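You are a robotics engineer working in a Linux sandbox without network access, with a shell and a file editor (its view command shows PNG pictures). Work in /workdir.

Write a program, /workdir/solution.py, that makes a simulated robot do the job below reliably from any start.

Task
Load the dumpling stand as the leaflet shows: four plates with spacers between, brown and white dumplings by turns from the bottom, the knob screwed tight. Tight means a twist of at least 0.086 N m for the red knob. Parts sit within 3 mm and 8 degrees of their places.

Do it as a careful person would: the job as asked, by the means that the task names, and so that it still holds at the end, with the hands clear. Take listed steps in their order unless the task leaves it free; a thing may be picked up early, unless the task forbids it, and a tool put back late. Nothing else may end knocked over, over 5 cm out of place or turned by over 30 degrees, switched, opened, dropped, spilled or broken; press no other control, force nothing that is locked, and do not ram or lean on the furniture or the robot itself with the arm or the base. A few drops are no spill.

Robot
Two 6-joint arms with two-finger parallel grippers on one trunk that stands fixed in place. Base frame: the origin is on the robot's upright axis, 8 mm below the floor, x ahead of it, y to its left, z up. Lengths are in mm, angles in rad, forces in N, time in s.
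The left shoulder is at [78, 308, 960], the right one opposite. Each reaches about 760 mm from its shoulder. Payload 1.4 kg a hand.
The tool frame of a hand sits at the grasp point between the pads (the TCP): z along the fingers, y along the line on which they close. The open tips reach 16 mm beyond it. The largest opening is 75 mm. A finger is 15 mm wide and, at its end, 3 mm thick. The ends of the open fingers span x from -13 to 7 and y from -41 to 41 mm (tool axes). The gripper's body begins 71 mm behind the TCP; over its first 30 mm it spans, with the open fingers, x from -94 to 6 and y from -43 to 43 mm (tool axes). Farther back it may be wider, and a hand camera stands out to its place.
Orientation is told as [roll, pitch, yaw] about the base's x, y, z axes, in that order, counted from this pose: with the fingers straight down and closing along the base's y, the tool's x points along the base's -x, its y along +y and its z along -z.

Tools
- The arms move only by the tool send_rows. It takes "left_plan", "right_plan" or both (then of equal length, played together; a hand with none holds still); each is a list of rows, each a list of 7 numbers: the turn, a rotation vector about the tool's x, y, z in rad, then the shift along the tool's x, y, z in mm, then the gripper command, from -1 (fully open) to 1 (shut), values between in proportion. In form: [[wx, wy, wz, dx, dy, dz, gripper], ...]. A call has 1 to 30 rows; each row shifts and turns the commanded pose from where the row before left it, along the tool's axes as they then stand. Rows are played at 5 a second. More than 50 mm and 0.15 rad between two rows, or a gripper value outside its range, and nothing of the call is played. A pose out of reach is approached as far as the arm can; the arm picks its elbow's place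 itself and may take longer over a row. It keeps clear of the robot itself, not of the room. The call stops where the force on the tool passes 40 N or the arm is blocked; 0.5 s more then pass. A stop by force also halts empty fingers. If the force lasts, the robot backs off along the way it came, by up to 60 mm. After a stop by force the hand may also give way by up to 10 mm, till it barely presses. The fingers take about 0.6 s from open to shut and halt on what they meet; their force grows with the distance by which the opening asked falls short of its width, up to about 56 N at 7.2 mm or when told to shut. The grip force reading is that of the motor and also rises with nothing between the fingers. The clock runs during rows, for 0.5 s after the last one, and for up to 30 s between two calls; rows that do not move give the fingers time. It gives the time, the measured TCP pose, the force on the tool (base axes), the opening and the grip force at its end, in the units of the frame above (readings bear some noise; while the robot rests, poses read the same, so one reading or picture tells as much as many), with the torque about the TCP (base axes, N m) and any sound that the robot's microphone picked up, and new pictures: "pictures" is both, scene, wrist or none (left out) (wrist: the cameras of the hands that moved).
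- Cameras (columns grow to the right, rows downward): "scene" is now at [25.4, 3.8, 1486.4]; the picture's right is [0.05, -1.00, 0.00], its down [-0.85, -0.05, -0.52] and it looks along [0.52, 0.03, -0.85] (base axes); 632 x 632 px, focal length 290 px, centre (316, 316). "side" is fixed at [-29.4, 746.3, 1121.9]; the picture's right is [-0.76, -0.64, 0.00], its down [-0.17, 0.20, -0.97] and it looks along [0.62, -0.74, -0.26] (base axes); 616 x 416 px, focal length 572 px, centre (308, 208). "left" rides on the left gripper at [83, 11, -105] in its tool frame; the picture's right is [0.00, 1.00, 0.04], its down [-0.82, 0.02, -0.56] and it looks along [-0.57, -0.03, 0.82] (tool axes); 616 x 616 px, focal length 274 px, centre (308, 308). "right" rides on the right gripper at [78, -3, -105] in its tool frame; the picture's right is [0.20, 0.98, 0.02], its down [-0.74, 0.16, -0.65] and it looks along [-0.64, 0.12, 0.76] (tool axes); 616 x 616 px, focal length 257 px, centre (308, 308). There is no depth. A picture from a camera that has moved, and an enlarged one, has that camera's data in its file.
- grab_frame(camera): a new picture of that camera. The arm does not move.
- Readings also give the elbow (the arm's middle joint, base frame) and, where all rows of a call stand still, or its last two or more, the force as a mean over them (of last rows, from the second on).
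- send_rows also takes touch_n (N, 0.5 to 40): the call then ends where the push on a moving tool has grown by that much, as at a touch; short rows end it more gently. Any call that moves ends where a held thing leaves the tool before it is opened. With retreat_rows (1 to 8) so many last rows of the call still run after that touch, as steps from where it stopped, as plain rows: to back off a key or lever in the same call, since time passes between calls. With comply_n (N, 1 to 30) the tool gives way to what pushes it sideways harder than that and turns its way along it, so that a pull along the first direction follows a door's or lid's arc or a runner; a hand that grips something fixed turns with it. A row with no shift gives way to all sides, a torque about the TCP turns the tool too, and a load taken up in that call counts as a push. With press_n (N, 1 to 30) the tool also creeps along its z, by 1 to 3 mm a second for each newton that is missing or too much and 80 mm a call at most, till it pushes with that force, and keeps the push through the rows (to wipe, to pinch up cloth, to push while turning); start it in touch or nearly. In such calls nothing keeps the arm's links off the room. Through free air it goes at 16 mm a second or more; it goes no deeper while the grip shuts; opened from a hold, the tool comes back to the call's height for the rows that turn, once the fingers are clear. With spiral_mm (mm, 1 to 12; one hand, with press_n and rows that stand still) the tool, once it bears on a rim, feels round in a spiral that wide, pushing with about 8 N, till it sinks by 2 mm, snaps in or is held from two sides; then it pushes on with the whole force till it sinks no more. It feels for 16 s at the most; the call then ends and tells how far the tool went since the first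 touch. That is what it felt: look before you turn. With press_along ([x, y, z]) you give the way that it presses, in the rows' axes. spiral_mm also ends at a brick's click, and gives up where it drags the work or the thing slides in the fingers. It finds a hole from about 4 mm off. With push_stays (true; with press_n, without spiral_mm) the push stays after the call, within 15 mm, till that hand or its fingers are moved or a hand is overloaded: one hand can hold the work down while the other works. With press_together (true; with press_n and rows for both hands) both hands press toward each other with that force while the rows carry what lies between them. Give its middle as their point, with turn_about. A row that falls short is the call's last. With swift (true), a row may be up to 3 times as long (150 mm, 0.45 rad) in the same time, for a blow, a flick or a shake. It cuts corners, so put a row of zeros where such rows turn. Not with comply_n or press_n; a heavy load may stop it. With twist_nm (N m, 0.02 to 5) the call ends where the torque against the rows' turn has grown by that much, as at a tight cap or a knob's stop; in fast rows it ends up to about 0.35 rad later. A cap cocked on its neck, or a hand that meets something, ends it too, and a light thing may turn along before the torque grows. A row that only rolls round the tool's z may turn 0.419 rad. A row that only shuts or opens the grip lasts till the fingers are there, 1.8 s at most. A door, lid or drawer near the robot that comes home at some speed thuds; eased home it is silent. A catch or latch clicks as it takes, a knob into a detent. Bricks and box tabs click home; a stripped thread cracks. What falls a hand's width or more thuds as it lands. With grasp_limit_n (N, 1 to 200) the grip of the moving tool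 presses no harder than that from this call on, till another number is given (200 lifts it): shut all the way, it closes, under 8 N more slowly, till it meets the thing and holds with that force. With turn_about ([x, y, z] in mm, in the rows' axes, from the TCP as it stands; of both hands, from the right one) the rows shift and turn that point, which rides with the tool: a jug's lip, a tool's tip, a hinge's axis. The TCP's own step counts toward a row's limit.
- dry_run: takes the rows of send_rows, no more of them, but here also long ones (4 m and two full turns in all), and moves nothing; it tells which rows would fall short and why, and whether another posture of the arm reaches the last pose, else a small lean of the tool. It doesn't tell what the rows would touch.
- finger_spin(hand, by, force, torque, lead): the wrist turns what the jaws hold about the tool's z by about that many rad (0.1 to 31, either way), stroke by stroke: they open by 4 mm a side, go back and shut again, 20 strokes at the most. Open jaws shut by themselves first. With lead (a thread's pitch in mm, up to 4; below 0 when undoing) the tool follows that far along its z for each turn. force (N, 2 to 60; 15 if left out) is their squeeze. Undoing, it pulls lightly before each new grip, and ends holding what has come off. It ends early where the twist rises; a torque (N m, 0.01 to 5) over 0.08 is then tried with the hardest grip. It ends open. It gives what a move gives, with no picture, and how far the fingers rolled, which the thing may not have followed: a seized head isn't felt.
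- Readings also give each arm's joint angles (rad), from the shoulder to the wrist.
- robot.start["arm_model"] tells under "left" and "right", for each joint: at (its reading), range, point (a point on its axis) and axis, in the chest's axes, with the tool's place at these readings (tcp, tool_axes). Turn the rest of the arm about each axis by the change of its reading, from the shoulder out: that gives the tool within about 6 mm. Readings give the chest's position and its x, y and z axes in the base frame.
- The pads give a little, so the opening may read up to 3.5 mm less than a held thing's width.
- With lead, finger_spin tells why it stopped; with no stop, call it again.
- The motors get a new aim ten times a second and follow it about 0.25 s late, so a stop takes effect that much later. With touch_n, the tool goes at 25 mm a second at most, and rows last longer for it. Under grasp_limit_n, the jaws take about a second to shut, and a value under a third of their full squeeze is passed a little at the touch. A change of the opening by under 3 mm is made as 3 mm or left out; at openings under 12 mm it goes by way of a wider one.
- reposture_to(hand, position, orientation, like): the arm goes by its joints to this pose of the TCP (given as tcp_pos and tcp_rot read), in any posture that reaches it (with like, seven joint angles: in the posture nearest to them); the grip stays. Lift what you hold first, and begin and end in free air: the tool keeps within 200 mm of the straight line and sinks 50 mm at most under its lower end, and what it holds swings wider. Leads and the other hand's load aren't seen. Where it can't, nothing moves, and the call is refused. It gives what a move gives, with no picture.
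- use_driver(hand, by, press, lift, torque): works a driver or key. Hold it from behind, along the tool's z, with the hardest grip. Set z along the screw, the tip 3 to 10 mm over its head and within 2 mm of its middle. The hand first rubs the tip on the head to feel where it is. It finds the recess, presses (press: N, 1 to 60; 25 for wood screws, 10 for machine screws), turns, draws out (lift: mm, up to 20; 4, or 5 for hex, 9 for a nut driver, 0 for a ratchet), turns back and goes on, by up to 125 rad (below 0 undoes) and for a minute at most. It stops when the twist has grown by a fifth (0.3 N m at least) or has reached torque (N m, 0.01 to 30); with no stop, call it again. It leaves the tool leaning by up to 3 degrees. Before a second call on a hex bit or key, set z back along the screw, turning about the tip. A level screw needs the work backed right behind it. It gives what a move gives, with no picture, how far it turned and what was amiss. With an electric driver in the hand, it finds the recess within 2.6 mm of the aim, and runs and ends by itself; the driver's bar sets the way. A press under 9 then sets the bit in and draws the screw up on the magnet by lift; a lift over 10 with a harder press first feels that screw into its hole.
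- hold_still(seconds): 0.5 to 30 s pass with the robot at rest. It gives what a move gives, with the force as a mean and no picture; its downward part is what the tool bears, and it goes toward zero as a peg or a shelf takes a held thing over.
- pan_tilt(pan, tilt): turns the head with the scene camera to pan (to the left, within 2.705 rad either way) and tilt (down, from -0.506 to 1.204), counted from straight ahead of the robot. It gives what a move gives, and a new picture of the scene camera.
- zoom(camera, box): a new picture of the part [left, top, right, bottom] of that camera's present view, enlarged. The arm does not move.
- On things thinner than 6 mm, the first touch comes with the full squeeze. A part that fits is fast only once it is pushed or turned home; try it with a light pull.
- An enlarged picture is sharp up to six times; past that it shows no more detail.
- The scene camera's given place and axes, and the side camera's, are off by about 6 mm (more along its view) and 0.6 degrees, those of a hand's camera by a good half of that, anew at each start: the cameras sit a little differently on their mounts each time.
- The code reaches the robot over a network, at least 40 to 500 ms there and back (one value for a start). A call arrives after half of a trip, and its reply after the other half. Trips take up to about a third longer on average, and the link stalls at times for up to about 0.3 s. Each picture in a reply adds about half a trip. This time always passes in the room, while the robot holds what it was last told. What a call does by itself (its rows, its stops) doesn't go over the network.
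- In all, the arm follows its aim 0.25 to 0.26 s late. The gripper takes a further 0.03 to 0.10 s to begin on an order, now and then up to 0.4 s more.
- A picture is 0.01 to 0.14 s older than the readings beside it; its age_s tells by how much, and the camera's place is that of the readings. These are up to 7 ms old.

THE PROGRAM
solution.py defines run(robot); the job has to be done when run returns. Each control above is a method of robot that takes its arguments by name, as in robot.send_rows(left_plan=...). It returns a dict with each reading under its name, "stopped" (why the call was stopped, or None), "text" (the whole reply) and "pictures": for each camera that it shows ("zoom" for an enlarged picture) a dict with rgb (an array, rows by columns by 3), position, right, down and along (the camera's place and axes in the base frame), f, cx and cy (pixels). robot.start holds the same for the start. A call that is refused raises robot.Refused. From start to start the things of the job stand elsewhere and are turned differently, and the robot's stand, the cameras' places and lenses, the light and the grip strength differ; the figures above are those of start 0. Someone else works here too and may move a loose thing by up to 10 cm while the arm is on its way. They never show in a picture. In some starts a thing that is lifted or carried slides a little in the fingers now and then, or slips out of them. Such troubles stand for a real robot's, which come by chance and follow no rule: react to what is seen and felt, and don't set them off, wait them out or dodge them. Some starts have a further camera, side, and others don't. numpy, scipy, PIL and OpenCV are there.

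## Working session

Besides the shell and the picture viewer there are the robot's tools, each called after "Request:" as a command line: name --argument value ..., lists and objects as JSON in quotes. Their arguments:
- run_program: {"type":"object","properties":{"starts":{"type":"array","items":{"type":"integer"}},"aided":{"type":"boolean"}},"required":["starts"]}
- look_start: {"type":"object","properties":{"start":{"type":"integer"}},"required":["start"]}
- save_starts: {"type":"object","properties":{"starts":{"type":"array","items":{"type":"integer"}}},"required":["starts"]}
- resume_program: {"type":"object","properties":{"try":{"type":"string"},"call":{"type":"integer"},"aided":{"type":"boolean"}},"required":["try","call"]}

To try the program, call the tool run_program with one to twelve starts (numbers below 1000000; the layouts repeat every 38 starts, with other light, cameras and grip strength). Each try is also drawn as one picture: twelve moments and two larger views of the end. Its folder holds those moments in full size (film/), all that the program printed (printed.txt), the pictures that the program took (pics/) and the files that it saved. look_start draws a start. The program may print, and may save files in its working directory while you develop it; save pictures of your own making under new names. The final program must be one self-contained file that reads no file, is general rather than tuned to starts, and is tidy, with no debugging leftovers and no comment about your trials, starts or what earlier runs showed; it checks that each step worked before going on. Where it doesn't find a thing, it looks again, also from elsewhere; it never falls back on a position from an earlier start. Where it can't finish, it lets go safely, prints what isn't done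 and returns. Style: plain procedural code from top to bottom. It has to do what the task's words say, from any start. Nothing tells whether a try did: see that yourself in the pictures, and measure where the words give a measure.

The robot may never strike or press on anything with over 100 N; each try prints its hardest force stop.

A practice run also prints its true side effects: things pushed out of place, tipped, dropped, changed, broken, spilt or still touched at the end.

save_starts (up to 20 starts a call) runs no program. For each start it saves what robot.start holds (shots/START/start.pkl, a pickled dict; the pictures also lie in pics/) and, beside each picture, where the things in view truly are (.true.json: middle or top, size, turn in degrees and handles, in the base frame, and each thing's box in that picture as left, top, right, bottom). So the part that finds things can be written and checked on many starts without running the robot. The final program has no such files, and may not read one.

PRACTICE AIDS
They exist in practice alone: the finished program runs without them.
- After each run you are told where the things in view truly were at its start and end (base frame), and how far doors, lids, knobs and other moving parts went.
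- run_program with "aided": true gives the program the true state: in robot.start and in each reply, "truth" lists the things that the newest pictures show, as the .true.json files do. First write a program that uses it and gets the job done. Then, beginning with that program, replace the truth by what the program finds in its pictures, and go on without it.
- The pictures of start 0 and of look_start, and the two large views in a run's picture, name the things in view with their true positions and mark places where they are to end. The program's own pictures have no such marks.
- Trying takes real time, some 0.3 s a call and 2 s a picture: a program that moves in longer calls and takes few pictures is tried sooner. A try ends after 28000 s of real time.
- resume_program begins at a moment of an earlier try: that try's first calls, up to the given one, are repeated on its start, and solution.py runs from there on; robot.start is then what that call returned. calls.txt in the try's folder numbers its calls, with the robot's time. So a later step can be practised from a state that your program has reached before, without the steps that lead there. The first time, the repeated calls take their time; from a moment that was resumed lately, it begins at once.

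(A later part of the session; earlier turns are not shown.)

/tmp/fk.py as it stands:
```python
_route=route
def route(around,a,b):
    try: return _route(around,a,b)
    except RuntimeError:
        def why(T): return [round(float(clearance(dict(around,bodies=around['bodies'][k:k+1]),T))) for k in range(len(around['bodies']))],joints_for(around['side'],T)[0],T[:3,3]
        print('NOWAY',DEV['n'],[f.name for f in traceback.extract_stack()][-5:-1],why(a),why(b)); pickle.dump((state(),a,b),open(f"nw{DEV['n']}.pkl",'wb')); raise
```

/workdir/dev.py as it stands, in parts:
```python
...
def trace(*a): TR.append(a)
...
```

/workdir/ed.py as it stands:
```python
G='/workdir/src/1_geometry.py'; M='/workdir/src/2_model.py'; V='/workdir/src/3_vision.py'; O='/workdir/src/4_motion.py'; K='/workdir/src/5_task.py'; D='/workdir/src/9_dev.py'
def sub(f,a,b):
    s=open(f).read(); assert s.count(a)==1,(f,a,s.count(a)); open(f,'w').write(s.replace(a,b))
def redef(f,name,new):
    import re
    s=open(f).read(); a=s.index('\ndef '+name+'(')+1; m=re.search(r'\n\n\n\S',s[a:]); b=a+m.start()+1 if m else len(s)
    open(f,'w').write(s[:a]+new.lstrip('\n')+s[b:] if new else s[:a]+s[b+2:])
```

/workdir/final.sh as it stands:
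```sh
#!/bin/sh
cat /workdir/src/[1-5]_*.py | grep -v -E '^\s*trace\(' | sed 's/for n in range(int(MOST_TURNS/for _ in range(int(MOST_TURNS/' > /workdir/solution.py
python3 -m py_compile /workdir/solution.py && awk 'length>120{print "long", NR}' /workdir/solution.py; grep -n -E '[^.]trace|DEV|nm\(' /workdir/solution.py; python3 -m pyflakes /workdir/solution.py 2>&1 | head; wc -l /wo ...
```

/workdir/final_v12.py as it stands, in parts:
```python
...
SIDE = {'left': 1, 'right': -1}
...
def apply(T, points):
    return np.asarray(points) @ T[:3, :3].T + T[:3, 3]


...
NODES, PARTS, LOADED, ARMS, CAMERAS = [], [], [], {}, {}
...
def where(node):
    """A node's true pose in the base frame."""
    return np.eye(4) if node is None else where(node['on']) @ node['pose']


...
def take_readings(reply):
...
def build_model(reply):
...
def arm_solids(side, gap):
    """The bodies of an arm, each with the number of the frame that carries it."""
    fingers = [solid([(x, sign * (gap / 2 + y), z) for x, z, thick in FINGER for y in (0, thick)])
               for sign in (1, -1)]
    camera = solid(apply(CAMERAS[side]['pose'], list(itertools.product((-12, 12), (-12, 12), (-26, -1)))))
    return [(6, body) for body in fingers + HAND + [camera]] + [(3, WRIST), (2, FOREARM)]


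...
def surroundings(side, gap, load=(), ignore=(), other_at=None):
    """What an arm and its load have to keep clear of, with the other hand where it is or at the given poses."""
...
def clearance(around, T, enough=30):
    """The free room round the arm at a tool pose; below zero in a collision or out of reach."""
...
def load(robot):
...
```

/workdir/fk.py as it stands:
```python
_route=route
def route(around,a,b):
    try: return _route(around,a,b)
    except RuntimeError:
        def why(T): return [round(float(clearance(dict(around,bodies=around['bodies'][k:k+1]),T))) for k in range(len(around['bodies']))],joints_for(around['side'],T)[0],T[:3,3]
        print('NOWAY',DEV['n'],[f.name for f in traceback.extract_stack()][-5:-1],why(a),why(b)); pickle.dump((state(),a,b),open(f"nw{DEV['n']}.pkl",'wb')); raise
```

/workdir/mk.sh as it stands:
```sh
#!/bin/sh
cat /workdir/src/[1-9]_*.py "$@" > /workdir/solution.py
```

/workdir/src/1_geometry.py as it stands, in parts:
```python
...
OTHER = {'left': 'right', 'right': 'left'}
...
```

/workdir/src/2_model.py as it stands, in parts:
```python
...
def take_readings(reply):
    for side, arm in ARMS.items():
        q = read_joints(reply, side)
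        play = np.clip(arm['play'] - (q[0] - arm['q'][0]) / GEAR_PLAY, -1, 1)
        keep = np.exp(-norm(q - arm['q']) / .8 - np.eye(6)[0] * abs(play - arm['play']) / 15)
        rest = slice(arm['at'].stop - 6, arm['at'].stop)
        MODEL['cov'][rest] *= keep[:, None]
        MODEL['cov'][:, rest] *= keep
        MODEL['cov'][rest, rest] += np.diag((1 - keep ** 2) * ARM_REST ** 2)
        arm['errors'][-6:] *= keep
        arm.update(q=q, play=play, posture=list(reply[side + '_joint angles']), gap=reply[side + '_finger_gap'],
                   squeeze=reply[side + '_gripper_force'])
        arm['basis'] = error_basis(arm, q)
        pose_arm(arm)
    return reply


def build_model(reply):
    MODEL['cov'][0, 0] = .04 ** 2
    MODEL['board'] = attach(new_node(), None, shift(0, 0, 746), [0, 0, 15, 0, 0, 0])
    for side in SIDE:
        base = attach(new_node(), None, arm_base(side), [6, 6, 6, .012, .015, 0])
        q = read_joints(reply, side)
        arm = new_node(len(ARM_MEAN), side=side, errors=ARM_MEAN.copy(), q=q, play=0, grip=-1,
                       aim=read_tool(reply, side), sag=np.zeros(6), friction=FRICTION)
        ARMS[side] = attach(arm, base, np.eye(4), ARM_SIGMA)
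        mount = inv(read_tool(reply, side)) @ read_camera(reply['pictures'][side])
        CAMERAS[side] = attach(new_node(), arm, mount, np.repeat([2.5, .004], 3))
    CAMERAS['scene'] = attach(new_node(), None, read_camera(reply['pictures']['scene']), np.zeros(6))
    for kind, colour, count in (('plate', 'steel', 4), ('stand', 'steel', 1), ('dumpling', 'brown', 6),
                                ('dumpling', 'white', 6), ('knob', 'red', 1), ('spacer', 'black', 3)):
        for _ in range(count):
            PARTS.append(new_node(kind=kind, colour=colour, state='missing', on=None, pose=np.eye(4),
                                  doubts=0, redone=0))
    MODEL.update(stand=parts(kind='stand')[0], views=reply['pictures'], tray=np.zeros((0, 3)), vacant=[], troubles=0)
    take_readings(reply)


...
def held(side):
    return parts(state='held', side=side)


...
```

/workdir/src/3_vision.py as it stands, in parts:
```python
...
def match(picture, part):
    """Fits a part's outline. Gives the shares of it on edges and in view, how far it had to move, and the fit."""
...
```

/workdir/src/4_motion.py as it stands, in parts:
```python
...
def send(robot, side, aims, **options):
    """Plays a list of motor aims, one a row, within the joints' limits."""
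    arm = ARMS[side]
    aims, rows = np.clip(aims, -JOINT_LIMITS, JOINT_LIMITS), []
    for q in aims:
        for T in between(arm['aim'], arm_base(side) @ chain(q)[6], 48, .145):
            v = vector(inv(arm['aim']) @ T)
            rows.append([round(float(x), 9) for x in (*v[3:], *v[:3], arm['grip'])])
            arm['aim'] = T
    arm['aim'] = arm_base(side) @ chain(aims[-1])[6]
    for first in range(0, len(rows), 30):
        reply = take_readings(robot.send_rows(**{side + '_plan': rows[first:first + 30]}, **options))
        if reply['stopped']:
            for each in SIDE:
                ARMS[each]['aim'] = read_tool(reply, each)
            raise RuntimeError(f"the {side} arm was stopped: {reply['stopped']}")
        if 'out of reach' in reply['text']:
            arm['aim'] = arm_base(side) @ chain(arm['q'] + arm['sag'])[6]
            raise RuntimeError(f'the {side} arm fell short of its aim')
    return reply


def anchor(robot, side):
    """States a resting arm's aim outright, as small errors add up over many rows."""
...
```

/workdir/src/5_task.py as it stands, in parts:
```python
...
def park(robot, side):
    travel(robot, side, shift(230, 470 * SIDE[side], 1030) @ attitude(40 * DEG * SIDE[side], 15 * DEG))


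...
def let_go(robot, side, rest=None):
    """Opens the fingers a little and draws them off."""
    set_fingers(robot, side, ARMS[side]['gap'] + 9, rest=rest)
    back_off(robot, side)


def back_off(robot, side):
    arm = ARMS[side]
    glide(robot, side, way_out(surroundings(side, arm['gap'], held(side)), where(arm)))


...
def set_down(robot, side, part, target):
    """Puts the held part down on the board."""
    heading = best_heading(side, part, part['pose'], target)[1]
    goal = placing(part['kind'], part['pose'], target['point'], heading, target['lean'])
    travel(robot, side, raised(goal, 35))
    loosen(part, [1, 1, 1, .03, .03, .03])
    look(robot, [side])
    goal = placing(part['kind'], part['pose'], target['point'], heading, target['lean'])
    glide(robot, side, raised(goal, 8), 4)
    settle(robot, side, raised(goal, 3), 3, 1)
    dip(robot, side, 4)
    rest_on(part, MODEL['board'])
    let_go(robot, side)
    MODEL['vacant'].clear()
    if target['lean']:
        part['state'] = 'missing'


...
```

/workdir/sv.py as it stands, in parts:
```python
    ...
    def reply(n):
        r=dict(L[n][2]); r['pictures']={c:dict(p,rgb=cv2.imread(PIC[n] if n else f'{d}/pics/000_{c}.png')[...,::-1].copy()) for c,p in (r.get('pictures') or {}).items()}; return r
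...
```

Request:
resume_program --try "068_start29" --call 1971

```text
start 29: the program ran to its end; ended at 2371 s after 1 calls; force stops 0; side effects: stand knob is still touched; picture: runs/069_start29/film.png
truly, at the start (base frame, mm): stand foot middle [531.0, 209.0, 837.0], turned -65.0 degrees; steamer plate middle [547.0, 366.0, 758.0], turned -161.0 degrees; brown dumpling middle [637.0, -149.0, 768.0], turned 136.0 degrees; brown dumpling middle [563.0, -147.0, 768.0], turned 156.0 degrees; brown dumpling middle [514.0, -162.0, 768.0], turned -148.0 degrees; black spacer middle [416.0, 248.0, 757.0], turned 114.0 degrees; steamer plate middle [530.0, 542.0, 758.0], turned 121.0 degrees; white dumpling middle [625.0, -24.0, 768.0], turned -13.0 degrees; white dumpling middle [537.0, -31.0, 768.0], turned -87.0 degrees; white dumpling middle [456.0, -48.0, 768.0], turned 127.0 degrees; black spacer middle [458.0, 169.0, 757.0], turned -165.0 degrees; steamer plate middle [398.0, 363.0, 758.0], turned 10.0 degrees; brown dumpling middle [619.0, -87.0, 768.0], turned -143.0 degrees; brown dumpling middle [563.0, -84.0, 768.0], turned 137.0 degrees; brown dumpling middle [482.0, -100.0, 768.0], turned -99.0 degrees; black spacer middle [437.0, 112.0, 757.0], turned -134.0 degrees
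truly, at the end (base frame, mm): stand foot middle [503.0, 184.0, 837.0], turned -69.0 degrees; steamer plate middle [503.0, 184.0, 817.0], turned 11.0 degrees; brown dumpling middle [532.0, 207.0, 869.0], turned 32.0 degrees; brown dumpling middle [530.0, 209.0, 783.0], turned 58.0 degrees; brown dumpling middle [468.0, 194.0, 783.0], turned -127.0 degrees; black spacer middle [503.0, 184.0, 881.0], turned 109.0 degrees; steamer plate middle [502.0, 184.0, 903.0], turned -105.0 degrees; white dumpling middle [512.0, 148.0, 912.0], turned 36.0 degrees; white dumpling middle [468.0, 196.0, 826.0], turned -80.0 degrees; white dumpling middle [467.0, 193.0, 912.0], turned 166.0 degrees; black spacer middle [503.0, 184.0, 796.0], turned 151.0 degrees; steamer plate middle [503.0, 184.0, 775.0], turned -107.0 degrees; brown dumpling middle [510.0, 148.0, 869.0], turned -111.0 degrees; brown dumpling middle [512.0, 149.0, 783.0], turned 163.0 degrees; brown dumpling middle [468.0, 196.0, 869.0], turned -96.0 degrees; black spacer middle [503.0, 184.0, 839.0], turned -173.0 degrees
time_s: 2369.8
left_tcp_pos: [365.6, 157.4, 824.4]
left_tcp_rot: [0.082, 0.586, -1.496]
left_ft_force: [-2.5, 2.1, -0.2]
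left_moment: [0.01, -0.07, 0.04]
left_finger_gap: 27.9
left_gripper_force: 27.6
left_joint angles: [0.733, 0.845, 0.0, 1.503, 1.185, 2.026, -0.695]
left_elbow: [222.2, 153.8, 1134.9]
left hand out of reach, approached as far as the arm can: row 20 (row 20: the arm would meet the other arm; short by 3.0 mm and 0.017 rad)
right_tcp_pos: [468.6, 7.0, 1027.0]
right_tcp_rot: [0.005, -0.693, 1.338]
right_ft_force: [-1.5, -0.9, -1.1]
right_moment: [0.01, -0.04, 0.01]
right_finger_gap: 75.0
right_gripper_force: 0.0
right_joint angles: [0.543, 0.661, 0.0, 0.831, 1.127, 1.093, -0.668]
right_elbow: [215.8, -205.9, 1168.0]
left joints allow a turn about the tool's z of: [1.222, 0.0]
chest position: [0.1, 0.1, 960.0]
chest axes: [[1.0, 0.0, 0.0], [0.0, 1.0, 0.0], [0.0, 0.0, 1.0]]
head pan, tilt: [0.002, 0.998]
time_s: 2370.6
left_tcp_pos: [365.6, 157.3, 824.4]
left_tcp_rot: [0.082, 0.586, -1.496]
left_ft_force: [-1.4, 2.1, -0.6]
left_mean force: [-2.12, 1.29, 0.17]
left_moment: [0.0, -0.07, 0.02]
left_finger_gap: 27.9
left_gripper_force: 27.7
left_joint angles: [0.733, 0.845, 0.0, 1.503, 1.185, 2.026, -0.695]
left_elbow: [222.2, 153.8, 1134.9]
right_tcp_pos: [468.6, 7.0, 1027.0]
right_tcp_rot: [0.005, -0.693, 1.338]
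right_ft_force: [-2.2, -1.3, -0.3]
right_mean force: [-1.72, -0.87, -1.3]
right_moment: [0.03, 0.0, 0.04]
right_finger_gap: 75.0
right_gripper_force: 0.0
right_joint angles: [0.543, 0.661, 0.0, 0.831, 1.127, 1.093, -0.668]
right_elbow: [215.8, -205.9, 1168.0]
left joints allow a turn about the tool's z of: [1.222, 0.0]
chest position: [0.1, 0.1, 960.0]
chest axes: [[1.0, 0.0, 0.0], [0.0, 1.0, 0.0], [0.0, 0.0, 1.0]]
head pan, tilt: [0.002, 0.998]
```

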